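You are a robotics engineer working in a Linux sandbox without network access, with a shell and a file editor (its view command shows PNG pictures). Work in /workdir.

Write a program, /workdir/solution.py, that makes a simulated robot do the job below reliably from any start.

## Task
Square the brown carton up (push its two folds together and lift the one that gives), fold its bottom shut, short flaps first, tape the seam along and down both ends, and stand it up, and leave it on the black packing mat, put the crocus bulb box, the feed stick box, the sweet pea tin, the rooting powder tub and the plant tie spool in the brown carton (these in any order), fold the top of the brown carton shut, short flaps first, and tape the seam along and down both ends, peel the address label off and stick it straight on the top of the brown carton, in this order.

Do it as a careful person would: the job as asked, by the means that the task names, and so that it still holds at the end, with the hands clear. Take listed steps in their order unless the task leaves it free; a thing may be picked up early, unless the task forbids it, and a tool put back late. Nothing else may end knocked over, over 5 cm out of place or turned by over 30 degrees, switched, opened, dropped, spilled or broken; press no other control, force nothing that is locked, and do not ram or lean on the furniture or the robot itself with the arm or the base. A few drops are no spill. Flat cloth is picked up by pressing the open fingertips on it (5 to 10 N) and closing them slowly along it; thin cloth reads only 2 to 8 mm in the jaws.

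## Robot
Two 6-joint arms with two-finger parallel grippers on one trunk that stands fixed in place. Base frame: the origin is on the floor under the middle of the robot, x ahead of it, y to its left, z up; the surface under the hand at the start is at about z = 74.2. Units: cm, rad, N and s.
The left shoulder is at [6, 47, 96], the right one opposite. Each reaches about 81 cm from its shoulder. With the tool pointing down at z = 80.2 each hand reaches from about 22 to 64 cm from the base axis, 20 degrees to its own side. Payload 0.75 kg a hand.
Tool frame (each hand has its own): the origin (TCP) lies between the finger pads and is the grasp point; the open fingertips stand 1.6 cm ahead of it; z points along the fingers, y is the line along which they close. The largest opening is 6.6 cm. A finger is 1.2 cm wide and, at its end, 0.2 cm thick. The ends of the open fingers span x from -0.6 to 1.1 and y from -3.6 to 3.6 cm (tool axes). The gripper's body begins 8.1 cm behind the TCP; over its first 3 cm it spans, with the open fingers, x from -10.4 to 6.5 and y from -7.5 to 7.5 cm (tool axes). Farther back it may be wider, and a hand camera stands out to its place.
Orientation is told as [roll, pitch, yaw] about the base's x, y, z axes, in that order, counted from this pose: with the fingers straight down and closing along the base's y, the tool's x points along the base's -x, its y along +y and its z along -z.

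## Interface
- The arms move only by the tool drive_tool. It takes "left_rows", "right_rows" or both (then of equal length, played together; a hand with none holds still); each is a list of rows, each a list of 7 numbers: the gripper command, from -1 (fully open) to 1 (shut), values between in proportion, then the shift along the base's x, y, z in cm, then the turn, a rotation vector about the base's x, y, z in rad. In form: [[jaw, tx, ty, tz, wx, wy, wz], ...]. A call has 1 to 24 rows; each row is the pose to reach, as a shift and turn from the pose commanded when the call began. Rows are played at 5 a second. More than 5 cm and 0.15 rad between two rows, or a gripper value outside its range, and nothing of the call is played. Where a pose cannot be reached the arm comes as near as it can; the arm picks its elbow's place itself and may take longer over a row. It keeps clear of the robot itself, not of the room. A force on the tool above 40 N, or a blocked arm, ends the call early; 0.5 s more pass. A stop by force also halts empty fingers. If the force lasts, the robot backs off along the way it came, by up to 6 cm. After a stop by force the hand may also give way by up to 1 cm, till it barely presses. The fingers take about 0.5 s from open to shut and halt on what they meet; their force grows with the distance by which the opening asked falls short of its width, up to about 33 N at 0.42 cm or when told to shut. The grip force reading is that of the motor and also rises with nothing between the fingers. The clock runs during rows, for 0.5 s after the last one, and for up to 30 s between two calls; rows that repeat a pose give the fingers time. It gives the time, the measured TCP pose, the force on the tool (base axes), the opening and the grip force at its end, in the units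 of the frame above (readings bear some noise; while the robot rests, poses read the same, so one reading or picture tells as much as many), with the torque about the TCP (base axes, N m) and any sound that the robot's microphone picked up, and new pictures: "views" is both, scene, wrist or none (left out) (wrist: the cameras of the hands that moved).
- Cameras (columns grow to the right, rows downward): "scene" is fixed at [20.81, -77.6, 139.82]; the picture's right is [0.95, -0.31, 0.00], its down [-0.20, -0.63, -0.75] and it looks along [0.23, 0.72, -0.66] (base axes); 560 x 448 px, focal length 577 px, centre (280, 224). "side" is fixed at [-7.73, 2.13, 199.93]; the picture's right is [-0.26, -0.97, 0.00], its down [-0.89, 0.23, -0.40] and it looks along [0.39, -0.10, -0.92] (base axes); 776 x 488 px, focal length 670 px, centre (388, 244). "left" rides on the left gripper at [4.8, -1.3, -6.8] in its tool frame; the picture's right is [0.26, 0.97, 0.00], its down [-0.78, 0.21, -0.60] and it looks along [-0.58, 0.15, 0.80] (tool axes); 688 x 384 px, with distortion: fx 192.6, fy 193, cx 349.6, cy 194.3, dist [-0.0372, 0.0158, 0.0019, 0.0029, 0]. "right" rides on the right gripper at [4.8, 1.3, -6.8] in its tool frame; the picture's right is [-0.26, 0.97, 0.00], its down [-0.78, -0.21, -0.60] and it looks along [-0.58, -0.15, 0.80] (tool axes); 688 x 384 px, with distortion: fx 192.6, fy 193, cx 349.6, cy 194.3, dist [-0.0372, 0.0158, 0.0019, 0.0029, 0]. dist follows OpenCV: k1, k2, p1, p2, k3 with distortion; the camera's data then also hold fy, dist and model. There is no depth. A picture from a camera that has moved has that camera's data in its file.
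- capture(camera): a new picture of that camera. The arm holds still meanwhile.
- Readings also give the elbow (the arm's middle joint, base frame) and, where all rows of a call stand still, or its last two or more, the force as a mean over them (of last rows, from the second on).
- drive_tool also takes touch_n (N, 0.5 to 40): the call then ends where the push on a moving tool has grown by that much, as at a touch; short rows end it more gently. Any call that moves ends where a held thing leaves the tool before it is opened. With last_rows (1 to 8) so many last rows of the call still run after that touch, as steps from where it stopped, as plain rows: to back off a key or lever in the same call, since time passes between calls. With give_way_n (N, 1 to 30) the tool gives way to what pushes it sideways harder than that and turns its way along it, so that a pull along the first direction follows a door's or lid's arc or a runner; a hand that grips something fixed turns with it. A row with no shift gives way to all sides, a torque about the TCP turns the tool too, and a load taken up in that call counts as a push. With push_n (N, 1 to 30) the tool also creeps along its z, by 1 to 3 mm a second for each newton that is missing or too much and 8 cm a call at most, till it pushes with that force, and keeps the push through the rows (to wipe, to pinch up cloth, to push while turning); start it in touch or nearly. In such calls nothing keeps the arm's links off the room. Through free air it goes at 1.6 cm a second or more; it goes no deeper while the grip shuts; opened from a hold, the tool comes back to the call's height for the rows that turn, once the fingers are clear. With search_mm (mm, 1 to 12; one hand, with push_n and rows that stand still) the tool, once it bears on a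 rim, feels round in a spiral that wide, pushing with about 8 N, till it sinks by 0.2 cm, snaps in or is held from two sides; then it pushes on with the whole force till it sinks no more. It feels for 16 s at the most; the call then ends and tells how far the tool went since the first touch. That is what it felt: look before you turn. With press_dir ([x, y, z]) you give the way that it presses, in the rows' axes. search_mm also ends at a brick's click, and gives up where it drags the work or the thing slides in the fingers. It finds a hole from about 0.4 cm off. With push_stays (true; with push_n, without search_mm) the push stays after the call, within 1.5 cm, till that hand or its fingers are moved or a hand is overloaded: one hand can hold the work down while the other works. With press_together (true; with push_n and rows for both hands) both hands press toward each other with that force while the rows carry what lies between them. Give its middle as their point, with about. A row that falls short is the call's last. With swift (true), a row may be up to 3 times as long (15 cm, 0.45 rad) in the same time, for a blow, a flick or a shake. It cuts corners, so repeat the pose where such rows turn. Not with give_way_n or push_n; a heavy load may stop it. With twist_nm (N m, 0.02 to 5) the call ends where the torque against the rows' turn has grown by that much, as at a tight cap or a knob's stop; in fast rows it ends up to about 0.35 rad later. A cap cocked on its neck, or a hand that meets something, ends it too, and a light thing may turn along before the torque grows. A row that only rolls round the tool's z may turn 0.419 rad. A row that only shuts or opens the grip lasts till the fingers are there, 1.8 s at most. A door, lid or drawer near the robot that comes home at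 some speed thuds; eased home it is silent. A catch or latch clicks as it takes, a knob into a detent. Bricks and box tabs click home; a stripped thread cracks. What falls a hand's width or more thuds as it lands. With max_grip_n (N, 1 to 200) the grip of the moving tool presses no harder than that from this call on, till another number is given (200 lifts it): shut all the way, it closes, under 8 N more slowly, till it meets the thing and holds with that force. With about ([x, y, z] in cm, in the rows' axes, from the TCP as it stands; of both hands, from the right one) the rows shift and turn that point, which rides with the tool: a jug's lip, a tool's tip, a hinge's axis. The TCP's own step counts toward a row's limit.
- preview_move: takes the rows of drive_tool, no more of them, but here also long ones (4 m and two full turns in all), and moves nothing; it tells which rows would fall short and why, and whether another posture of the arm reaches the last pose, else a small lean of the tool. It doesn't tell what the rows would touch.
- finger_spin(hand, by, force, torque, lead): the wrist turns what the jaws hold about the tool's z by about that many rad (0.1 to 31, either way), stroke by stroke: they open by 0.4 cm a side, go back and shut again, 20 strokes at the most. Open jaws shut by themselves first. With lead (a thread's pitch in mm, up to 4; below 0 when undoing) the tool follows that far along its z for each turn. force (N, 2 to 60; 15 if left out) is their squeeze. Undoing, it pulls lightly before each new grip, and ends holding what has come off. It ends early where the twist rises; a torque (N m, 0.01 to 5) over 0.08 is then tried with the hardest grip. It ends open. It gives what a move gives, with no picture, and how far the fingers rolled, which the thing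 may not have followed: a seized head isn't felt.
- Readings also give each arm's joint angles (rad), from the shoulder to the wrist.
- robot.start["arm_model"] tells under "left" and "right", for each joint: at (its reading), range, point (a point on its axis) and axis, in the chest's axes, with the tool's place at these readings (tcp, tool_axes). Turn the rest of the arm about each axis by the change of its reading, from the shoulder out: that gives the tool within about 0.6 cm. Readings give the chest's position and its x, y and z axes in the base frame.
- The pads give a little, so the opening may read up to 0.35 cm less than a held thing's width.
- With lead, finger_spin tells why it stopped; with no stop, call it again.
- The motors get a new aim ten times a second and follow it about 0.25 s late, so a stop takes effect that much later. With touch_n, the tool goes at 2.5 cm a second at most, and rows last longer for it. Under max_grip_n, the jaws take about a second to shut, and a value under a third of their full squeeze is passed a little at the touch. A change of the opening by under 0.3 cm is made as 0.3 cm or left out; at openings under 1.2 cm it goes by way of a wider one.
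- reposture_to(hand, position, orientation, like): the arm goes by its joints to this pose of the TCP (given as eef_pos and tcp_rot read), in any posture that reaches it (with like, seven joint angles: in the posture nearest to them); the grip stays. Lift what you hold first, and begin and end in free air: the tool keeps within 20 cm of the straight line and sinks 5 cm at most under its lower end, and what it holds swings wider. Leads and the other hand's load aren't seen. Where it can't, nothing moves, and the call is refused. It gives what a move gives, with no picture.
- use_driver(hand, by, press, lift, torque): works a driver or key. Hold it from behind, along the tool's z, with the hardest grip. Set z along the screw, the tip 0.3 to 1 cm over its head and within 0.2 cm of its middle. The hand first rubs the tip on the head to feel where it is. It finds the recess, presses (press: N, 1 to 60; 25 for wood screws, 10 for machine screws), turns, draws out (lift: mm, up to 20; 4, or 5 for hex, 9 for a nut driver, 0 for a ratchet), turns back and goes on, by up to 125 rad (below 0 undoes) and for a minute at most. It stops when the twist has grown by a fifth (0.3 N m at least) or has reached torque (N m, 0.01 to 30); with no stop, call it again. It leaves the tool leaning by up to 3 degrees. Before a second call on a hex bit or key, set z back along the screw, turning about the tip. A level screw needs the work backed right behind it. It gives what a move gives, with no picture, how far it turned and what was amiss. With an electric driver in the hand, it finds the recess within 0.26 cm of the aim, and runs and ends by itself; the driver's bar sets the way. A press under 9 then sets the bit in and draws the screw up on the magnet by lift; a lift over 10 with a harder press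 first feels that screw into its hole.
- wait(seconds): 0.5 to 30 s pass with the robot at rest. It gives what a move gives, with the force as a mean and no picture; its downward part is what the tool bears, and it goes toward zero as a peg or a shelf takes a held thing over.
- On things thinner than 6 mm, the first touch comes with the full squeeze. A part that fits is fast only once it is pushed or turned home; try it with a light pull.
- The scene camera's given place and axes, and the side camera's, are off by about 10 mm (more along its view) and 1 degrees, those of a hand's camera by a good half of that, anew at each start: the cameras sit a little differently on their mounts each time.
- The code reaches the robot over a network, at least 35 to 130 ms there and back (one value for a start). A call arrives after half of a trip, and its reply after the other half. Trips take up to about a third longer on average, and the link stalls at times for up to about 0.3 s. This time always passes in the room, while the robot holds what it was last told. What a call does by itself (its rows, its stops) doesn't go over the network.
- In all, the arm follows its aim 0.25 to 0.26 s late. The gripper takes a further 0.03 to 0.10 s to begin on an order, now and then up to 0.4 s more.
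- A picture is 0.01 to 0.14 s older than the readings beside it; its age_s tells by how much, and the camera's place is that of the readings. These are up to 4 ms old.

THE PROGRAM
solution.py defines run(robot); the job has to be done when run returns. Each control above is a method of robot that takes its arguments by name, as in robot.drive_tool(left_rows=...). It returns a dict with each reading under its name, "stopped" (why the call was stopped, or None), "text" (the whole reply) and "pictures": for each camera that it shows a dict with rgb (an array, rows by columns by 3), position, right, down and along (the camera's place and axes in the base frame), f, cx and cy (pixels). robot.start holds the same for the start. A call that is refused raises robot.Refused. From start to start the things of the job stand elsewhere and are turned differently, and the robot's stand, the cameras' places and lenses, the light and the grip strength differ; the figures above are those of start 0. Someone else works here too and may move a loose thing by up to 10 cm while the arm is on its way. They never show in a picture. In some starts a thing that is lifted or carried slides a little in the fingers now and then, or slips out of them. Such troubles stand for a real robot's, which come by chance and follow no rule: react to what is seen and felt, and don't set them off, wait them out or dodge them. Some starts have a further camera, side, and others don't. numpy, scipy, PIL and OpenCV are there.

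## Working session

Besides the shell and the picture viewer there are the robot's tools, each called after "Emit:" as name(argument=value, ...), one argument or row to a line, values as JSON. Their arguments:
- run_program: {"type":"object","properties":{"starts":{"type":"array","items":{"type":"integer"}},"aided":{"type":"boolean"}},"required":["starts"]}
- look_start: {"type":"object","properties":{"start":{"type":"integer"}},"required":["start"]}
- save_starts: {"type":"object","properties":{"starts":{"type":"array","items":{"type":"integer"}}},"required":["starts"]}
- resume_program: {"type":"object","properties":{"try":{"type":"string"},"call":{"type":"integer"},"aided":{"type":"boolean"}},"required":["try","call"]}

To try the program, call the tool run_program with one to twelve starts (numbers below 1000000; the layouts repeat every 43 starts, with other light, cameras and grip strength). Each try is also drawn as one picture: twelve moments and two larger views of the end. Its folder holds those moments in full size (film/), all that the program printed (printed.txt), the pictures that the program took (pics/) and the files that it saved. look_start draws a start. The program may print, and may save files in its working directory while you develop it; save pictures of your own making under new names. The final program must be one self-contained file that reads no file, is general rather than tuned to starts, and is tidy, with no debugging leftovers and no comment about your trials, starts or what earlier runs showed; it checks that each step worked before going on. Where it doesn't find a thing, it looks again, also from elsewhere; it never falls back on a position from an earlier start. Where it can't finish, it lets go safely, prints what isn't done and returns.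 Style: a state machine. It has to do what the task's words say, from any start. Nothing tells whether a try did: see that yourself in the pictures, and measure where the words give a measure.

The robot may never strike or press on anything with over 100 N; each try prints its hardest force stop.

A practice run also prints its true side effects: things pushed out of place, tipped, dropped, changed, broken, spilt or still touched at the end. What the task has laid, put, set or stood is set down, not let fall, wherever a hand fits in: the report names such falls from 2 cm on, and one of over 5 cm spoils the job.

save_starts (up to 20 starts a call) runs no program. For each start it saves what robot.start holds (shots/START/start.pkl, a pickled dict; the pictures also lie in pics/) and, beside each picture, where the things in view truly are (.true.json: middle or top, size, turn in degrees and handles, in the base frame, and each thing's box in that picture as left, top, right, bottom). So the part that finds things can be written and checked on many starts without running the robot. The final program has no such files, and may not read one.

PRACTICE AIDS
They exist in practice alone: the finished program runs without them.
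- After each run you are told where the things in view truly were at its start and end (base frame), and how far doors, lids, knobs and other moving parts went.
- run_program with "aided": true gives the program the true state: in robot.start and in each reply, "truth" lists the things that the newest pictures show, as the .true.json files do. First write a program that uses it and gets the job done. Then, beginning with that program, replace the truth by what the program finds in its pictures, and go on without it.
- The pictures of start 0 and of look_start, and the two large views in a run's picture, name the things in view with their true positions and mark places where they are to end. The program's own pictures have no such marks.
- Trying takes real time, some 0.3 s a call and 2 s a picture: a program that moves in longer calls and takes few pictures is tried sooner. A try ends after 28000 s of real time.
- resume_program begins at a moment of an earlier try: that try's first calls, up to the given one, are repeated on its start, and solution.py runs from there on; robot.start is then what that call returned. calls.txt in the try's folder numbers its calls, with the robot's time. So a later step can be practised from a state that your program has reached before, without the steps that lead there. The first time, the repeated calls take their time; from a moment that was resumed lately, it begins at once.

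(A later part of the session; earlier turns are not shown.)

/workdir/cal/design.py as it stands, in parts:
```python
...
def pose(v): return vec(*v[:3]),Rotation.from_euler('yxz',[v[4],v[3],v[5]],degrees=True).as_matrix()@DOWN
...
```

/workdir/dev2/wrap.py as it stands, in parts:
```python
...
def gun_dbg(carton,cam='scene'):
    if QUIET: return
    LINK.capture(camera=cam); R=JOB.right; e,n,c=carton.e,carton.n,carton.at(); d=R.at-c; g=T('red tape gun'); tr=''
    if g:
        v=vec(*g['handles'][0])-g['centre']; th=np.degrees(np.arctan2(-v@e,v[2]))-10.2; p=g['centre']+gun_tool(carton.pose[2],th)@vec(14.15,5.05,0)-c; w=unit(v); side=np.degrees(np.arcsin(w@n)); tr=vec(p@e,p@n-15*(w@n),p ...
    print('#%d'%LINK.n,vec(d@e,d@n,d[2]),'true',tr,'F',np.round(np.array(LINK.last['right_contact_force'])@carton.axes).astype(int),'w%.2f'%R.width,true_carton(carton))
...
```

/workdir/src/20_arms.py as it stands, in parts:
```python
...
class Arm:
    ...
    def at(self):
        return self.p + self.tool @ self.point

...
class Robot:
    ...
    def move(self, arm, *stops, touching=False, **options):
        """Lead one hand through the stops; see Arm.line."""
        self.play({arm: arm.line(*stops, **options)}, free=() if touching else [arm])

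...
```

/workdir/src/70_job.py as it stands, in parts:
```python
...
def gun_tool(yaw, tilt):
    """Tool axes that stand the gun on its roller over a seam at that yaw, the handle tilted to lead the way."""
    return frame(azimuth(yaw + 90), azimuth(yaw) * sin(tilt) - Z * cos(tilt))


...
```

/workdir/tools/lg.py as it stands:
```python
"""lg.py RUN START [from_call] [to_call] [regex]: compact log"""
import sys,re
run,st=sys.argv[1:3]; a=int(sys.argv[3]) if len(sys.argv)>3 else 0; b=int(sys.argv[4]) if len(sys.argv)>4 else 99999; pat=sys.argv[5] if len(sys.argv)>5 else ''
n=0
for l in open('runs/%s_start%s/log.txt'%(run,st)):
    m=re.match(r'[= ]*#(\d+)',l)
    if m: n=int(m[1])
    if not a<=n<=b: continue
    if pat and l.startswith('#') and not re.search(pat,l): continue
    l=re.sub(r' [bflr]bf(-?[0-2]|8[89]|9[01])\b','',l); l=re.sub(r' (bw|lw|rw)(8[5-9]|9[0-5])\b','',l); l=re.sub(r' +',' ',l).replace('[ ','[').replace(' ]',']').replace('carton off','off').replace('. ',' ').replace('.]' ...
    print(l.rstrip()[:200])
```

Emit:
resume_program(
  try="111_start81",
  call=181,
  aided=true,
)

```text
start 81: the program ran to its end; ended at 332 s after 14 calls; force stops 0; side effects: sw carton front bottom is still touched; sw gun is still touched; picture: runs/124_start81/film.png
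truly, at the start (base frame, cm): brown carton middle [38.5, 0.5, 74.4], turned -90.0 degrees; black packing mat top [38.5, -7.0, 74.2], turned 90.0 degrees; crocus bulb box middle [42.2, 19.1, 76.1], turned 167.0 degrees; brown carton inside top [34.0, 0.5, 82.0], turned -90.0 degrees; feed stick box middle [40.1, 32.0, 75.2], turned 94.0 degrees; sweet pea tin middle [56.8, 1.0, 75.2], turned -118.0 degrees; rooting powder tub middle [51.4, 30.5, 76.0], turned -148.0 degrees; plant tie spool middle [54.8, 9.7, 76.2], turned -179.0 degrees; address label middle [61.5, -17.0, 81.5], turned -90.0 degrees; hanging planter middle [57.0, 41.0, 121.1], turned 90.0 degrees; brown carton back bottom flap middle [29.6, -14.5, 75.3], turned to 0.0 degrees (shut 90.0, open 0.0); brown carton back wall middle [38.5, -14.5, 75.3], turned to 178.0 degrees (shut 90.0, open 0.0); brown carton left wall middle [38.5, 4.0, 75.0], turned to 2.0 degrees (shut 90.0, open 0.0); brown carton left top flap middle [47.0, 4.0, 75.0], turned to 0.0 degrees (shut 90.0, open 0.0); brown carton front bottom flap middle [29.6, 0.5, 74.4], turned to 0.0 degrees (shut 90.0, open 0.0); brown carton left bottom flap middle [30.0, 4.0, 75.0], turned to 0.0 degrees (shut 90.0, open 0.0)
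truly, at the end (base frame, cm): brown carton middle [41.3, -8.0, 86.8], turned 140.0 degrees; crocus bulb box middle [42.3, 19.3, 76.1], turned 166.0 degrees; brown carton inside top [36.3, -13.9, 91.3], turned 140.0 degrees; feed stick box middle [40.1, 32.0, 75.2], turned 94.0 degrees; sweet pea tin middle [29.6, 27.4, 75.1], turned -39.0 degrees; rooting powder tub middle [51.4, 30.5, 76.0], turned -148.0 degrees; plant tie spool middle [54.8, 9.7, 76.2], turned -179.0 degrees; address label middle [61.5, -17.0, 81.5], turned -90.0 degrees; brown carton front bottom flap middle [38.8, -10.9, 91.9], turned to 90.2 degrees (shut 90.0, open 0.0); red tape gun middle [15.9, 4.0, 94.3], turned -51.0 degrees; brown carton left bottom flap middle [42.1, -18.9, 91.4], turned to 91.6 degrees (shut 90.0, open 0.0); brown carton back bottom flap middle [34.3, -17.2, 91.9], turned to 90.2 degrees (shut 90.0, open 0.0); brown carton right bottom flap middle [31.0, -9.2, 91.4], turned to 92.4 degrees (shut 90.0, open 0.0); brown carton left wall middle [45.1, -21.3, 86.8], turned to 92.4 degrees (shut 90.0, open 0.0); brown carton right wall middle [28.0, -6.9, 86.8], turned to 92.4 degrees (shut 90.0, open 0.0); brown carton back wall middle [31.8, -20.1, 86.8], turned to 87.6 degrees (shut 90.0, open 0.0)
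truly, parts that move: brown carton back bottom flap turns from 90 (shut) to 0 (open) degrees: 0 at the start, 0 to 90.2 on the way, 90.2 at the end; brown carton back wall turns from 90 (shut) to 0 (open) degrees: 178 at the start, 87.6 to 178 on the way, 87.6 at the end; brown carton left wall turns from 90 (shut) to 0 (open) degrees: 2 at the start, 2 to 92.4 on the way, 92.4 at the end; brown carton left top flap turns from 90 (shut) to 0 (open) degrees: 0 at the start, 0 to 0 on the way, 0 at the end; brown carton front bottom flap turns from 90 (shut) to 0 (open) degrees: 0 at the start, 0 to 90.2 on the way, 90.2 at the end; brown carton left bottom flap turns from 90 (shut) to 0 (open) degrees: 0 at the start, 0 to 91.6 on the way, 91.6 at the end; brown carton right bottom flap turns from 90 (shut) to 0 (open) degrees: 92.5 at the start, 92.4 to 92.5 on the way, 92.4 at the end; brown carton right wall turns from 90 (shut) to 0 (open) degrees: 92.4 at the start, 92.4 to 92.4 on the way, 92.4 at the end
09:34:50 [26.1, -4.3, 108.0] [[21.6, 0.1, 115.1]] [ 24.2  -0.6 111.2] [ 36.7 -32.6 -87.1] [67.7 73.6  1. ]
 [23.8, -2.5, 105.9] [[19.0, 2.2, 112.6]] [ 21.7   1.4 108.9] [ 40.3 -39.2 -82.7] [67.3 73.9 -2.2]
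 [17.1, 4.0, 98.6] [[10.1, 10.5, 98.3]] [14.3  8.3 97.5] [ 73.  -66.4 -16.1] [67.3 73.9  0. ]
 [17.2, 2.7, 97.5] [[11.1, 10.0, 97.4]] [15.   7.4 96.5] [ 73.9 -66.1 -13.1] [66.6 74.6 -0.8]
 [17.3, 2.5, 96.4] [[11.3, 10.0, 96.3]] [15.2  7.3 95.5] [ 73.3 -66.7 -13.4] [67.3 74.  -0.1]
 [17.3, 2.6, 94.5] [[11.4, 10.1, 94.4]] [15.3  7.4 93.6] [ 73.2 -66.8 -13.4] [67.4 73.9  0.2]
 [15.9, 4.0, 94.3] [[9.8, 11.3, 94.5]] [13.7  8.7 93.5] [ 73.6 -65.9 -15.8] [66.7 74.5  0.5]
 end #195 t332 real 10
```

```bash
cd /workdir && python3 tools/lg.py 124 81 | grep '#'
```

```text
== #181 t320 r0 x_b
 #182 heard rip
#183 [-12.3 0.2 1.6] true [-11.6 -0.9 1.5 31.3 1.4 -47 85] F [4 -4 4] w2.08 off [-0.9 -0.6 1.3]
#185 [-14 -0.6 -0.2] true [-13.6 -1.2 -0.4 34.9 1.5 -47 84] F [5 -5 -4] w2.05 off [-0.9 -0.6 1.3]
#187 [-14 -0.1 -0.6] true [-13.6 -0.6 -0.3 81.6 0.6 -44 84] F [7 -5 -1] w2.05 off [-0.9 -0.6 1.3]
 #188 heard rip
#189 [-12.7 -0.1 -1] true [-12.8 -3.4 -1.6 80.4 7.8 -50 87] F [-13 4 -8] w2.16 off [-0.6 -0.6 2.3]
#191 [-12.5 -0.2 -2.1] true [-12.6 -3.8 -2.7 80.4 9 -52 88] F [-6 -1 0] w2.13 off [-0.6 -0.7 2.3]
#193 [-12.5 -0.1 -4] true [-12.7 -3.8 -4.6 80.4 9.5 -52 88] F [-2 -5 1] w2.13 off [-0.6 -0.7 2.3]
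#195 [-14.7 0 -4.6] true [-14.9 -3.3 -5.3 78.6 7.8 -51 87] F [5 -5 -1] w2.13 off [-0.6 -0.7 2.3]
end #195 t332 real 10
```

```bash
cd /workdir && cat > tmp/x2.py <<'E'
def x_f(self):
    robot, left, right, carton = self.robot, self.left, self.right, self.carton
    def roller(s, up, tilt, along=0.0, down=0.0, n=0.0, yaw=0.0):
        return carton.at(s, n, up), gun_tool(carton.pose[2]+yaw, tilt), along * carton.e - down * Z
    def roll(*steps, touching=True, step=1):
        robot.move(right, *[roller(*st) for st in steps], step=step, touching=touching); gun_dbg(carton)
    for n in (-1,-1.5,-2,-2.5,-3,1,1.5,2,2.5,3):
        robot.move(right,roller(-9,3,10),roller(-9,3,10,0,0,n),roller(-9,1.9,10,0,6,n),touching=True); print('n',n); roll((-5,1.9,10,0,6,n),(-9,1.9,10,0,6,n))
    return 'done'
E
./mk -r 111_start81 x_b FIRST=x_f ARMS=r tmp/x1.py tmp/x2.py
```

```text
111_start81 181; 
```

Emit:
resume_program(
  try="111_start81",
  call=181,
  aided=true,
)

```text
start 81: the program ran to its end; ended at 359 s after 30 calls; force stops 0; side effects: sw carton front bottom is still touched; sw gun is still touched; picture: runs/125_start81/film.png
truly, at the start (base frame, cm): brown carton middle [38.5, 0.5, 74.4], turned -90.0 degrees; black packing mat top [38.5, -7.0, 74.2], turned 90.0 degrees; crocus bulb box middle [42.2, 19.1, 76.1], turned 167.0 degrees; brown carton inside top [34.0, 0.5, 82.0], turned -90.0 degrees; feed stick box middle [40.1, 32.0, 75.2], turned 94.0 degrees; sweet pea tin middle [56.8, 1.0, 75.2], turned -118.0 degrees; rooting powder tub middle [51.4, 30.5, 76.0], turned -148.0 degrees; plant tie spool middle [54.8, 9.7, 76.2], turned -179.0 degrees; address label middle [61.5, -17.0, 81.5], turned -90.0 degrees; hanging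 planter middle [57.0, 41.0, 121.1], turned 90.0 degrees; brown carton back bottom flap middle [29.6, -14.5, 75.3], turned to 0.0 degrees (shut 90.0, open 0.0); brown carton back wall middle [38.5, -14.5, 75.3], turned to 178.0 degrees (shut 90.0, open 0.0); brown carton left wall middle [38.5, 4.0, 75.0], turned to 2.0 degrees (shut 90.0, open 0.0); brown carton left top flap middle [47.0, 4.0, 75.0], turned to 0.0 degrees (shut 90.0, open 0.0); brown carton front bottom flap middle [29.6, 0.5, 74.4], turned to 0.0 degrees (shut 90.0, open 0.0); brown carton left bottom flap middle [30.0, 4.0, 75.0], turned to 0.0 degrees (shut 90.0, open 0.0)
truly, at the end (base frame, cm): brown carton middle [41.4, -7.6, 86.8], turned 139.0 degrees; crocus bulb box middle [42.3, 19.3, 76.1], turned 166.0 degrees; brown carton inside top [36.4, -13.4, 91.3], turned 139.0 degrees; feed stick box middle [40.1, 32.0, 75.2], turned 94.0 degrees; sweet pea tin middle [29.6, 27.4, 75.1], turned -39.0 degrees; rooting powder tub middle [51.4, 30.5, 76.0], turned -148.0 degrees; plant tie spool middle [54.8, 9.7, 76.2], turned -179.0 degrees; address label middle [61.5, -17.0, 81.5], turned -90.0 degrees; brown carton front bottom flap middle [38.9, -10.4, 91.9], turned to 90.4 degrees (shut 90.0, open 0.0); red tape gun middle [34.2, -7.8, 108.1], turned -50.0 degrees; brown carton left bottom flap middle [42.1, -18.5, 91.4], turned to 91.6 degrees (shut 90.0, open 0.0); brown carton back bottom flap middle [34.3, -16.7, 91.9], turned to 90.2 degrees (shut 90.0, open 0.0); brown carton right bottom flap middle [31.1, -8.6, 91.3], turned to 92.4 degrees (shut 90.0, open 0.0); brown carton left wall middle [45.0, -20.9, 86.8], turned to 92.4 degrees (shut 90.0, open 0.0); brown carton back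 wall middle [31.8, -19.6, 86.8], turned to 87.6 degrees (shut 90.0, open 0.0); brown carton right wall middle [28.1, -6.3, 86.8], turned to 92.4 degrees (shut 90.0, open 0.0)
truly, parts that move: brown carton back bottom flap turns from 90 (shut) to 0 (open) degrees: 0 at the start, 0 to 90.4 on the way, 90.2 at the end; brown carton back wall turns from 90 (shut) to 0 (open) degrees: 178 at the start, 87.6 to 178 on the way, 87.6 at the end; brown carton left wall turns from 90 (shut) to 0 (open) degrees: 2 at the start, 2 to 92.4 on the way, 92.4 at the end; brown carton left top flap turns from 90 (shut) to 0 (open) degrees: 0 at the start, 0 to 0 on the way, 0 at the end; brown carton front bottom flap turns from 90 (shut) to 0 (open) degrees: 0 at the start, 0 to 90.4 on the way, 90.4 at the end; brown carton left bottom flap turns from 90 (shut) to 0 (open) degrees: 0 at the start, 0 to 91.6 on the way, 91.6 at the end; brown carton right bottom flap turns from 90 (shut) to 0 (open) degrees: 92.5 at the start, 92.4 to 92.5 on the way, 92.4 at the end; brown carton right wall turns from 90 (shut) to 0 (open) degrees: 92.4 at the start, 92.4 to 92.4 on the way, 92.4 at the end
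09:36:43 n -1
 n -1.5
 n -2
 n -2.5
 n -3
 n 1
 n 1.5
 n 2
 n 2.5
 n 3
 end #211 t359 real 29
```

```bash
cd /workdir && python3 tools/lg.py 125 81 | cut -c1-90
```

```text
== #181 t320 r0 x_f
n -1
#184 [-8.8 -1.1 1.9] true [-8.5 -1.9 1.4 11.1 0.6 -51 88] F [3 -4 1] w2.05 off [-0.9 -0.6 
n -1.5
#187 [-8.9 -1.6 1.9] true [-8.7 -2.5 1.5 10.7 1 -51 87] F [3 -5 1] w2.05 off [-1 -0.6 1.3]
n -2
#190 [-9 -2 1.9] true [-8.7 -2.7 1.5 10.7 0.1 -51 88] F [4 -4 2] w2.05 off [-1 -0.6 1.3]
n -2.5
#193 [-8.9 -2.5 2] true [-8.7 -3.5 1.5 10.7 1 -52 87] F [3 -5 1] w2.05 off [-0.9 -0.5 1.3]
n -3
#196 [-8.9 -3 1.9] true [-8.8 -3.8 1.5 10.3 0.5 -50 88] F [2 -5 2] w2.05 off [-0.9 -0.5 1.
n 1
 #198 heard rrip
#199 [-8.8 1 1.9] true [-8.6 0.3 1.5 10.7 0.1 -50 88] F [4 -5 2] w2.05 off [-1 -0.4 1.3]
n 1.5
 #201 heard rrip
#202 [-8.8 1.6 1.9] true [-8.7 0.7 1.5 10.3 0.5 -49 88] F [4 -4 1] w2.05 off [-1 -0.4 1.3]
n 2
 #204 heard rrip
#205 [-8.8 2 1.9] true [-8.8 1.2 1.5 10.3 0.5 -49 88] F [2 -5 2] w2.05 off [-0.9 -0.4 1.3]
n 2.5
 #207 heard rip
#208 [-8.8 2.5 1.9] true [-8.6 1.8 1.5 10.7 0.1 -48 88] F [3 -4 2] w2.05 off [-0.9 -0.4 1.
 #209 heard rip
n 3
#211 [-8.8 2.9 1.9] true [-8.7 2.2 1.5 10.3 0.5 -50 88] F [3 -5 2] w2.05 off [-0.9 -0.4 1.
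end #211 t359 real 29
```

```bash
cd /workdir && sed -n 1,430p src/70_job.py
```

```text
# ---------------------------------------------------------------------------- the job

SURVEY = [(34, 16, 100, 0, 0, 0), (25, 11, 106, -15, -20, 55), (24, 15, 94, -35, 15, 55), (33, 38, 98, -35, 25, 50),
          (30, 30, 104, 0, -15, 0), (32, 35, 108, 20, -25, -60), (34, 17, 93, 35, 20, -55), (28, 42, 102, 0, 0, -25)]
PITCHES = (0, -10, -20, 10, -30, 20, -40, -50)         # of a hand that takes a thing; below 0 toward its camera
ROLLS = (0, 10, -10, 18, -18)           # of that hand; a low box yields to it
TRIES = 6
FOLD_HEIGHTS = (0.2, 0.9), (0.3, 1.05), (0.1, 0.8), (0.35, 1.15)       # of the fingertips; the folds give only if pushed between the layers
HOVER, NEAR, FLOOR_Z = 5.0, 18.0, 75.0
SPLAYED = -40.0                         # how the long top flaps rest while the carton is packed
SLOTS = {'feed stick box': (3.4, 0.2, 16), 'crocus bulb box': (-3.0, 0.55, -12), 'sweet pea tin': (3.7, 2.75, 10),
         'rooting powder tub': (-2.8, 4.2, -5), 'plant tie spool': (3.2, 4.8, 5)}     # across, above the floor, hand's roll
CLOSING_YAW = -45.0                     # of the seam, for which both hands reach all flaps
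ROLLER, GUN_MIDDLE = vec(18.6, 3.36, -0.9), vec(8.6, -0.6, -0.9)       # of the gun in the hand, in tool axes
LABEL_BALLS = np.array([[0, -1, 5, 4], [0, -3, 8, 4]])
GUN_BALLS = np.array([[*ROLLER, 3.2], [15, 1, -.9, 3.5], [8.1, -2.3, -.9, 6.2], [-4.9, 0, -.9, 2.5], [-9, 0, -.9, 2]])


def gun_tool(yaw, tilt):
    """Tool axes that stand the gun on its roller over a seam at that yaw, the handle tilted to lead the way."""
    return frame(azimuth(yaw + 90), azimuth(yaw) * sin(tilt) - Z * cos(tilt))


def label_tool(yaw, dip=22.0):
    """Tool axes with the fingers one above the other, pointing along that yaw and a little down."""
    return leaning(-azimuth(yaw), 90 - dip, azimuth(yaw + 90))


def astride(thing, place, turn, pitch, roll=0.0):
    """A goal for the fingers on both sides of a thing that stands at place (x, y, yaw, z)."""
    x, y, yaw, z = place
    tool = about(Z, yaw + turn) @ about(X, roll) @ about(Y, pitch) @ DOWN
    return Goal(vec(x, y, z + max(0.8, thing.size[2] - 2, 0.3 + FULL_WIDTH / 2 * abs(sin(roll)))), tool)


def survey_goal(arm, x, y, z, roll, pitch, yaw):
    """A pose of the left hand, or its mirror image for the right one."""
    s = -SIGN[arm.side]
    return Goal(vec(x, s * (y + 3) - 3, z), about(Z, s * yaw) @ about(X, s * roll) @ about(Y, pitch) @ DOWN, point=ZERO)


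def furniture(mat):
    """What stands fixed round a mat that has its middle there."""
    return dict(table=Solid((60, 0, TABLE_Z - 10), (200, 300, 20.2)), stand=STAND, pole=Solid((-8, 0, 120), (10, 10, 90)),
                planter=Solids(Solid(mat + vec(18.5, 48, 25 + up + 25), (width, width, 50), round=True)
                               for up, width in ((0, 19), (5, 21.5), (10, 24))),
                leaflet=Solid(mat + vec(36.5, 19, 10.5), (10, 43, 31), about(Y, 30)))


class Job:
    """The state machine. Each state is a method that returns the name of the next one."""

    def __init__(self, link):
        self.robot = Robot(link)
        self.eyes = Eyes(self.robot)
        self.left, self.right = self.robot.arms
        self.mat, self.gun, self.label, self.carton = packing_mat(), TapeGun(), address_label(), flat_carton()
        self.goods = goods()            # those that are still to be packed
        self.in_hand = None             # (arm, thing, the goal at which it was taken)
        self.attempt = 0

    # ------------------------------------------------------------------------ looking

    def note(self, thing):
        self.robot.room[thing.name] = thing.solid()

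    def viewpoint(self, arm, target, turn=0.0, distance=35.0):
        """A goal from which the hand's camera sees the target from that arm's side."""
        sight = -unit(azimuth(-SIGN[arm.side] * (105 + turn)) + Z)
        return Goal(target - distance * sight, frame(sight, -X) @ about(Y, 15), point=self.eyes.mounts[arm.side][0])

    def look_at(self, target, turn=0.0, arms=None):
        """Take pictures with all cameras, those of the hands from the first viewpoint that is free."""
        robot, goals = self.robot, {}
        for arm, more in product(arms or robot.arms, (0, 25, 50, -25, 70)):
            goal = self.viewpoint(arm, target, turn + more)
            if arm not in goals and robot.clearance(arm, goal) > 1:
                goals[arm] = goal
        check(goals, 'there is no place to look from')
        robot.travel(goals)
        return self.eyes.look(*self.eyes.mounts)

    def search(self, thing, views):
        """Look for a thing all over the bench."""
        x, y = self.mat.pose[:2]
        taken = [self.robot.room[name] for name in ('carton', 'tape gun', 'feeder') if name != thing.name]
        return thing.find(views, (22, x + 24, y - 42, y + 60), taken)

    def see(self, thing, views):
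        """Look for a thing where it was, then round there, then anywhere."""
        seen = thing.track(views) or thing.track(views, spread=3) or self.search(thing, views)
        self.note(thing)
        return seen

    def locate(self, thing, arms=None):
        """Look at a thing, again and from elsewhere till it is seen."""
        for turn in (0, 25, -20, 10):
            before = thing.centre
            views = self.look_at(at_height(before, max(82, thing.base + thing.size[2] - 4)), turn, arms)
            if self.see(thing, views) and norm(thing.centre - before) < 5:
                return
        raise Failed('the %s is not to be seen' % thing.name)

    def park(self, *arms):
        self.robot.travel({arm: survey_goal(arm, *SURVEY[-1]) for arm in arms})

    # ------------------------------------------------------------------------ states

    def survey(self):
        """Look round, work out the true geometry of arms and cameras, and find all things."""
        robot, views = self.robot, []
        robot.room = dict(bench=Solid((60, 0, TABLE_Z), (200, 300, 20)), hanging=Solid((60, 36, 124), (30, 46, 52)),
                          back=Solid((80, 0, 85), (46, 90, 40)), pole=Solid((-8, 0, 120), (10, 10, 90)))
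        for arm in robot.arms:
            robot.reposture(arm, arm.p + Z, DOWN, 1)
        for pose in SURVEY:
            robot.travel({arm: survey_goal(arm, *pose) for arm in robot.arms})
            views += self.eyes.look(*SIGN)
        views += self.eyes.look(*(name for name in self.eyes.mounts if name not in SIGN))
        if min(map(self.eyes.calibrate(views).get, SIGN)) < 200:
            raise Failed('the cameras do not agree')
        views = views[:4] + views[8:10] + views[12:14] + views[16:]
        if not (self.carton.find(views, (22, 62, -45, 20))
                and self.mat.track(views, (*self.carton.pose[:2], 0), 5, rounds=20)):
            raise Failed('the carton is not to be seen on its mat')
        x, y = self.mat.pose[:2]
        if not (self.gun.find(views, (22, 72, y - 42, y - 10)) and self.label.find(views, (x + 12, x + 34, y - 26, y - 4))):
            raise Failed('the tape gun or the label is not to be seen')
        robot.room = furniture(vec(x, y, TABLE_Z))
        robot.room['feeder'] = Solid(self.label.centre + self.label.axes @ vec(1.9, 0, 0), (15.6, 13, 8), self.label.axes)
        self.note(self.carton)
        self.note(self.gun)
        for thing in self.goods:
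            if not self.search(thing, views):
                raise Failed('the %s is not to be seen' % thing.name)
            self.note(thing)
        self.spot = vec(max(37.5, x - 3.5), np.clip(-10, y - 8, y + 8), 0)
        self.stage = vec(max(27.5, x - 11.5), self.spot[1] + 23, TABLE_Z)
        return 'make_room'

    def at_fold(self, arm, pose, height=0.0, out=0.0, lean=14.0, along=0.0):
        """A goal for the edges of the left fingertips, or the right hand's outer pad, at a fold of the flat carton."""
        side = azimuth(pose[2] - 90 * SIGN[arm.side])
        place = vec(*pose[:2], MAT_Z + height) + (18.55 + out) * side
        if arm is self.left:
            return Goal(place, leaning(side, lean, -side), 5.3, TIP + 0.6 * X)
        return Goal(place + along * azimuth(pose[2]), leaning(side, 14, -azimuth(pose[2])), FULL_WIDTH, TIP - 3.3 * Y)

    def square_up(self):
        """Slide the flat carton to the middle of the mat, push its folds together and lift the right one."""
        robot, left, right = self.robot, self.left, self.right
        self.locate(self.carton)
        start, (x, y, _) = self.carton.pose, self.mat.pose

        def room(pose, outs, *posture):
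            return min(sum(min(robot.clearance(arm, self.at_fold(arm, pose, -0.5, out, *posture), ['table', 'carton']), 0.5)
                           for arm in robot.arms) for out in outs)

        lean, along = max(product(range(-1, 30, 3), (0, -2.4, 2.4)),
                          key=lambda posture: room(start, (0, 1.2), *posture) - abs(posture[0] - 8) / 100)
        end = max((vec(max(39, x - 2.5) + dx, y + dy, 0) for dx in (0, 2, -2) for dy in (0, -1, 1, -2, 2)),
                  key=lambda pose: room(pose, (0, 2), 14, along))
        heights = {}

        def squeeze(arm, share, force, lift=0.0, out=0.0):
            pose = start + (end - start) * share
            place, tool = self.at_fold(arm, pose, heights[arm], out, lean + (14 - lean) * share, along)[:2]
            inward = azimuth(pose[2] + 90 * SIGN[arm.side]) - SIGN[arm.side] * lift / 37 * Z
            return place + (vec(0, lift ** 2 / 74, lift) if arm is right else -0.04 * lift * Z), tool, force * inward

        def take_folds(share, above_mat):
            for height in (1.4, 0.7):
                heights.update({left: height, right: height})
                robot.move_both(lambda arm: [squeeze(arm, share, 0, out=0.9)], step=1.2)
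            robot.feel(robot.arms, -Z, 2.4)
            heights.update({arm: arm.at[2] - MAT_Z + height for arm, height in zip(robot.arms, above_mat)})
            robot.move_both(lambda arm: [(squeeze(arm, share, 0, out=0.9)[0] + 0.6 * Z,), squeeze(arm, share, 0, out=0.5)])
            robot.settle(*robot.arms, within=0.1)
            dbg('beside')
            robot.move_both(lambda arm: [squeeze(arm, share, 0), squeeze(arm, share, 4)], touching=True, step=0.4)
            dbg('touch %.2f' % norm(left.at - right.at))
            return norm(left.at - right.at)

        robot.travel({arm: self.at_fold(arm, start, 3.5, 0.9, lean, along) for arm in robot.arms}, gap=1.2)
        take_folds(0, (0.05, 0.55))
        heights[left] -= 0.3
        robot.move_both(lambda arm: [squeeze(arm, share, 4) for share in np.linspace(0, 1, 10)], touching=True)
        dbg('flat %.2f' % norm(left.at - right.at))
        check(norm(left.at - right.at) > 36.7, 'a finger slipped over a fold')
        self.carton.pose = end
        self.note(self.carton)
        for above_mat in FOLD_HEIGHTS:
            robot.move_both(lambda arm: [squeeze(arm, 1, 0), squeeze(arm, 1, 0, out=0.9)], touching=True, step=1)
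            flat = take_folds(1, above_mat)
            for force in range(6, 23, 2) if flat > 36.7 else ():
                robot.move_both(lambda arm: [squeeze(arm, 1, force, 5.3)], touching=True, step=0.6)
                given = flat - norm(left.at - right.at)
                if given > 0.4:
                    dbg('f%d %.2f' % (force, given))
                    check(given < 2, 'a finger slipped over a fold')
                    self.bend_over()
                    return 'stand_on_top'
            dbg('no')
            robot.move_both(lambda arm: [squeeze(arm, 1, 6)], touching=True, step=1)
        raise Failed('the fold did not give')

    def bend_over(self):
        """Lead the lifted fold on and well past upright, so that the tube springs back to square."""
        robot, left, right = self.robot, self.left, self.right
        first = at_height(left.at, left.wanted[2] + 0.35)
        pinned, x = first - Y * np.clip(first[1] + 9, 0, 9), right.wanted[0]

        def pin(angle):
            share = (cos(22) - cos(angle)) / (cos(22) - cos(70))
            return first + (pinned - first + 0.25 * Z) * share, leaning(Y, 14 + 11 * share, -Y)

        def corner(angle, down=0.0):
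            return vec(x, pin(min(angle, 70))[0][1] - 22 - 15 * cos(angle), MAT_Z + 0.35 + 15 * sin(angle) - down)

        robot.move_both(lambda arm: [(*pin(angle), -force * Y) if arm is left else (corner(angle), None, force * Y)
                                     for angle, force in zip(range(25, 71, 3), [6, 4, 3] + [1.5] * 13)], touching=True)
        dbg('70')
        robot.play({left: left.line(*[(pinned + (0.25 + share * 0.4) * Z, leaning(Y, 25 + 13 * share, -Y)) for share in np.linspace(0, 1, 8)]),
                    right: right.line(*[(corner(70 + 22 * share, 0.3 * share), leaning(-Y, 14 - 8 * share, -X), ZERO)
                                        for share in np.linspace(0, 1, 9)[1:]], (corner(92, 1.3),), step=2)})
        dbg('92')
        robot.move(left, (pinned + 2 * Y + 3 * Z, None, ZERO), (pinned + 12 * (Y + Z),))
        robot.move(right, *[(corner(*step),) for step in ((100, 1.3), (110, 1.1), (120, 0.9), (132, 0.8))], step=1, touching=True)
        dbg('132')
        robot.wait(6)
        robot.move(right, *[(corner(*step),) for step in ((120, 0.2), (110, 0), (100, -0.3))],
                   (corner(90, -3) - Y,), (corner(90, -8) - 12 * Y,), step=2)
        tube = Tube(vec(*(pinned - 11.2 * Y)[:2], 0, 90))
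        self.note(tube)
        self.locate(tube)
        check(abs(tube.pose[3] - 90) < 15, 'the carton does not stay square')
        self.carton = tube

    def stand_on_top(self):
        """Take the tube by a bottom flap and stand it on its top flaps."""
        robot, right, tube = self.robot, self.right, self.carton
        along, across = tube.axes.T[:2]
        grip, tool = tube.back_wall - 5.4 * along, frame(along, -across)
        robot.travel({self.left: survey_goal(self.left, *SURVEY[-1]),
                      right: Goal(grip - 10.5 * along + 2.2 * Z, tool, 6, ZERO)})
        robot.move(right, (grip - 4 * along + 2 * Z,), (grip - 2 * along,), (grip,), step=2)
        robot.settle(right)
        robot.set_opening(right, 0, rows=2)
        dbg('gripped')
        self.carton = carton = Carton(UPTURNED_RIM, (*self.spot[:2], CLOSING_YAW, 90 - tube.pose[3], 0, 0, 0, 0))
        end = carton.at(-7.7 * sin(carton.pose[3]), -7.7, 0.35)
        robot.move(right, (grip + 7 * Z,), (at_height(grip, 102) + 2 * Y, about(across, 35) @ tool),
                   (at_height(end, 102), frame(-Z, -carton.e)), (end + 2 * Z,), step=2.5)
        robot.move(right, (end + 0.7 * Z,), step=1)
        robot.move(right, (end - 0.1 * Z,), step=0.5, touching=True)
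        dbg('down')
        robot.set_opening(right, 3.3, rows=2)
        robot.shift(right, 11 * Z)
        self.note(carton)
        return 'fold_short_flaps'

    def fold_short_flaps(self):
        carton = self.carton
        self.locate(carton)
        for which in (0, 1):
            if carton.flaps[which] < 90:
                self.fold_short_flap(which)
                carton.flaps[which] = 45
                self.locate(carton)
                check(carton.flaps_seen[which] > 40, 'a short flap still stands')
                carton.flaps[which] = 90
        return 'seal'

    def fold_short_flap(self, which):
        """Press on the flap's edge with the sloping back of a finger, then pinch it against its wall."""
        robot, right, carton = self.robot, self.right, self.carton
        way, angle = (1, -1)[which], carton.flaps[which]
        out, hinge = way * azimuth(carton.pose[2] - carton.pose[3]), carton.at(11.15 * way)
        upright = frame(-Z, np.cross(out, Z) * way)

        def tool(lean):
            return about(np.cross(out, Z), lean) @ upright

        def on_edge(angle, force=0.0, up=0.0):
            edge = hinge + FLAP * (Z * cos(angle) - out * sin(angle))
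            return edge + 2.5 * (out * cos(24) - Z * sin(24)) + up * Z, tool(42), -force * (Z + 0.2 * out)

        robot.travel({right: Goal(*on_edge(angle - 5, 0, 3)[:2], FULL_WIDTH, TIP - 3.5 * Y * np.sign(upright[:, 1] @ out))})
        robot.move(right, on_edge(angle, 0, 1))
        robot.move(right, on_edge(angle), on_edge(angle + 2, 3.5),
                   *[on_edge(step, np.interp(step, (20, 40), (7, 4.2))) for step in np.arange(angle + 12, 62, 8)],
                   *[(hinge - 5.4 * out + up * Z, tool(lean), -4.9 * Z) for up, lean in ((1.5, 29), (0.7, 10), (0.1, 0))],
                   (hinge - 4.2 * out - 3 * Z, about(np.cross(Z, upright[:, 0]), 10) @ upright), step=1, touching=True)
        robot.set_opening(right, 1.7)
        dbg('pinched')
        robot.wait(5)
        robot.set_opening(right, 5.5)
        robot.shift(right, 12 * Z)

    def seal(self):
        """Fold the long flaps down, hold them, and tape the seam."""
        if self.attempt:
            self.carton.flaps[2:] = 20
            self.locate(self.carton)
            self.carton.flaps[2:] = np.clip(self.carton.flaps_seen[2:] - 15, SPLAYED, 20)
        self.fold_long_flaps()
        self.locate(self.carton, [self.right])
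        self.take_gun()
        self.tape_seam()
        return 'put_gun_away'

    def put_gun_away(self):
        if self.in_hand:
            self.robot.move(self.left, (None, None, ZERO), (self.left.wanted + 6 * self.carton.n + 5 * Z,))
            self.put_gun_back()
        return 'turn_over' if self.carton.rim == UPTURNED_RIM else 'slide_over'

    def fold_long_flaps(self):
        """Push the flaps down in turn, the other hand steadying the carton; then the left one holds both."""
        robot, left, right, carton = self.robot, self.left, self.right, self.carton
        e, n = carton.e, carton.n
        tools = {left: leaning(0.64 * n - 0.77 * e, 50, -0.77 * n - 0.64 * e) @ about(Z, -20), right: leaning(-n, 24, -n)}
        first = {left: carton.flaps[2], right: carton.flaps[3]}

        def on_flap(arm, angle, force=0.0, up=0.0, back=0.0, lever=5.8):
            out, late = -SIGN[arm.side] * n, np.clip((angle - 40) / 45, 0, 1)
            face = out * cos(angle) + Z * sin(angle)
            place = (carton.at(late * (1.2 if arm is right else -2.2), 0, 0.35 + up) + (7.7 + back) * out
                     + (lever - 1.3 * late) * (Z * cos(angle) - out * sin(angle)) + 0.5 * face)
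            return place, tools[arm], -force * (out * cos(angle - 20 + 20 * late) + Z * sin(angle - 20 + 20 * late))

        def pushing(arm):
            return [(angle, np.interp(angle, (first[arm], first[arm] + 15, 60, 90), (2, 6, 7, 12)))
                    for angle in np.linspace(first[arm], 90, 16)]

        def steadying(force=0.0, back=0.0):
            return on_flap(left, first[left], 0, 0, back, 2)[:2] + (-force * n,)

        robot.travel({arm: Goal(*on_flap(arm, first[arm] - 10, 0, 3, 3)[:2], opening)
                      for arm, opening in ((right, FULL_WIDTH), (left, 0))})
        robot.move_both(lambda arm: [steadying(0, 2) if arm is left else on_flap(right, first[right], 0, 0, 2)])
        robot.move_both(lambda arm: [steadying(force * np.interp(angle, (30, 85), (0.7, 0.15))) if arm is left else
                                     on_flap(right, angle, force) for angle, force in [(first[right], 0)] + pushing(right)],
                        touching=True)
        dbg('right down')
        carton.pose[:2] += n[:2] * np.clip((left.at - left.wanted) @ n, -2.5, 2.5)
        robot.move(left, steadying(0, 1), on_flap(left, first[left], 0, 0, 1),
                   *[on_flap(left, *step) for step in pushing(left)], touching=True)
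        dbg('down')
        robot.play({right: right.line((right.wanted + 2.5 * e,), step=1.5),
                    left: left.line(*[on_flap(left, *step) for step in ((88, 8), (86, 4), (80, 0), (70, 0, 0.5),
                                                                        (60, 0, 1, 1), (50, 0, 2, 2))])}, free=[left])
        robot.move(left, (carton.at(-5, 2, 7), leaning(-e, 48, -Z)), opening=FULL_WIDTH)
        robot.move(left, (carton.at(-5, 1, 3), None, -2 * Z), (carton.at(-5, 0, 0.55), None, -16 * Z), step=1, touching=True)
        robot.move(right, (None, None, ZERO), (right.wanted + 5 * Z - 3 * n,))
        dbg('held')
        carton.flaps[:] = 90
        self.note(carton)

    def turn_over(self):
        """Take the carton by two opposite corners, roll it over in the air and stand it on its taped bottom."""
        robot, carton = self.robot, self.carton
        self.locate(carton)
        start, end = carton.at(0, 0, -6.7), at_height(self.spot, MAT_Z + 7)
        top = vec(min(start[0], end[0], 38) - 1, (start[1] + end[1]) / 2, 94.5)
        over = about(carton.e - carton.n, 180) @ carton.axes
        landed = about(Z, CLOSING_YAW - carton.pose[2]) @ over

        def at_corner(arm, middle, axes, pitch, force=10.0, out=0.0):
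            e, n, up = axes.T
            corner, inward = SIGN[arm.side] * (HALF_LENGTH * e - HALF_WIDTH * n), SIGN[arm.side] * unit(n - e)
            return (middle + corner + inward * (3.3 - out - 0.6 * abs(sin(pitch))),
                    frame(inward * cos(pitch) - up * sin(pitch), up), -force * unit(corner))

        def hold(steps, **options):
            robot.move_both(lambda arm: [at_corner(arm, *step) for step in steps], touching=True, step=9, **options)

        robot.travel({arm: Goal(*at_corner(arm, start, carton.axes, 30, 0, 6)[:2]) for arm in robot.arms})
        robot.settle(*robot.arms)
        hold([(start, carton.axes, 30, 0, out) for out in (4, 2, 1.2, 0.6, 0.2)]
             + [(start, carton.axes, 30, force) for force in (2, 5, 8, 10, 10)])
        span = norm(self.left.at - self.right.at)
        dbg('held %.2f' % span)
        hold([(start + (top - start) * [t * t, t * t, t], carton.axes, 30 - 20 * t) for t in np.linspace(0, 1, 9)]
             + [(top, about(carton.e - carton.n, angle) @ carton.axes, 10 * cos(angle)) for angle in range(5, 181, 5)])
        dbg('rolled %.2f' % norm(self.left.at - self.right.at))
        hold([(end + (top - end) * [t * t, t * t, t], between((end, landed), (top, over), t)[1], 28 * t - 38)
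              for t in np.linspace(1, 0.04, 13)] + [(end - down * Z, landed, -38) for down in (0, 0.4, 0.8, 0.8)])
        dbg('landed %.2f' % norm(self.left.at - self.right.at))
        hold([(end + up * Z, landed, -38, force, out)
              for force, out, up in ((5, 0, -0.4), (0, 0, 0), (0, 1, 0), (0, 3, 0), (0, 5, 1), (0, 7, 4), (0, 8, 8), (0, 8, 12))])
        self.carton = Carton(UPRIGHT_RIM, (*end[:2], CLOSING_YAW + 90, 0, 0, 0, 0, 0))
        self.note(self.carton)
        return 'open_top'

    def open_top(self):
        """Bend the long top flaps outward, to make way for the hand."""
        robot, carton = self.robot, self.carton
        self.locate(carton)

        def in_flap(arm, angle, force=0.0, up=0.0):
            out = -SIGN[arm.side] * carton.n
            face = out * cos(angle) - Z * sin(angle)
            return (carton.at(0, 0, up) + 7.5 * out + 5.5 * (out * sin(angle) + Z * cos(angle)) - 0.6 * face,
                    leaning(out, 40, out), force * face)

        robot.travel({arm: Goal(*in_flap(arm, -25, 0, 6)[:2], 0) for arm in robot.arms})
        robot.settle(*robot.arms)
        robot.move_both(lambda arm: [in_flap(arm, -25), in_flap(arm, -10, 1)]
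                        + [in_flap(arm, angle, 2) for angle in np.linspace(0, 75, 9)], touching=True, step=1.5)
        dbg('splayed')
        robot.wait(2)
        robot.move_both(lambda arm: [in_flap(arm, 55, 0, 1), in_flap(arm, 20, 0, 3), in_flap(arm, 20, 0, 9)], step=2)
        carton.flaps[2:] = SPLAYED
        self.note(carton)
        self.locate(carton)
        check(carton.flaps_seen[2:].mean() < -15, 'the long top flaps are still in the way')
        return 'swing_round'

    def swing_round(self):
        """Take the carton by an end wall and turn it on the mat to where it is packed and shut."""
        robot, right, carton = self.robot, self.right, self.carton
        start, end = carton.pose[:3], vec(*self.spot[:2], CLOSING_YAW + 180)

        def on_wall(share, up):
            x, y, yaw = start + (end - start) * share
            return vec(x, y, carton.rim + up) - 11.2 * azimuth(yaw), leaning(-azimuth(yaw + 90), 12, azimuth(yaw + 90))

        robot.travel({self.left: survey_goal(self.left, *SURVEY[-1]), right: Goal(*on_wall(0, 10), 5)})
        robot.move(right, on_wall(0, -0.3))
```

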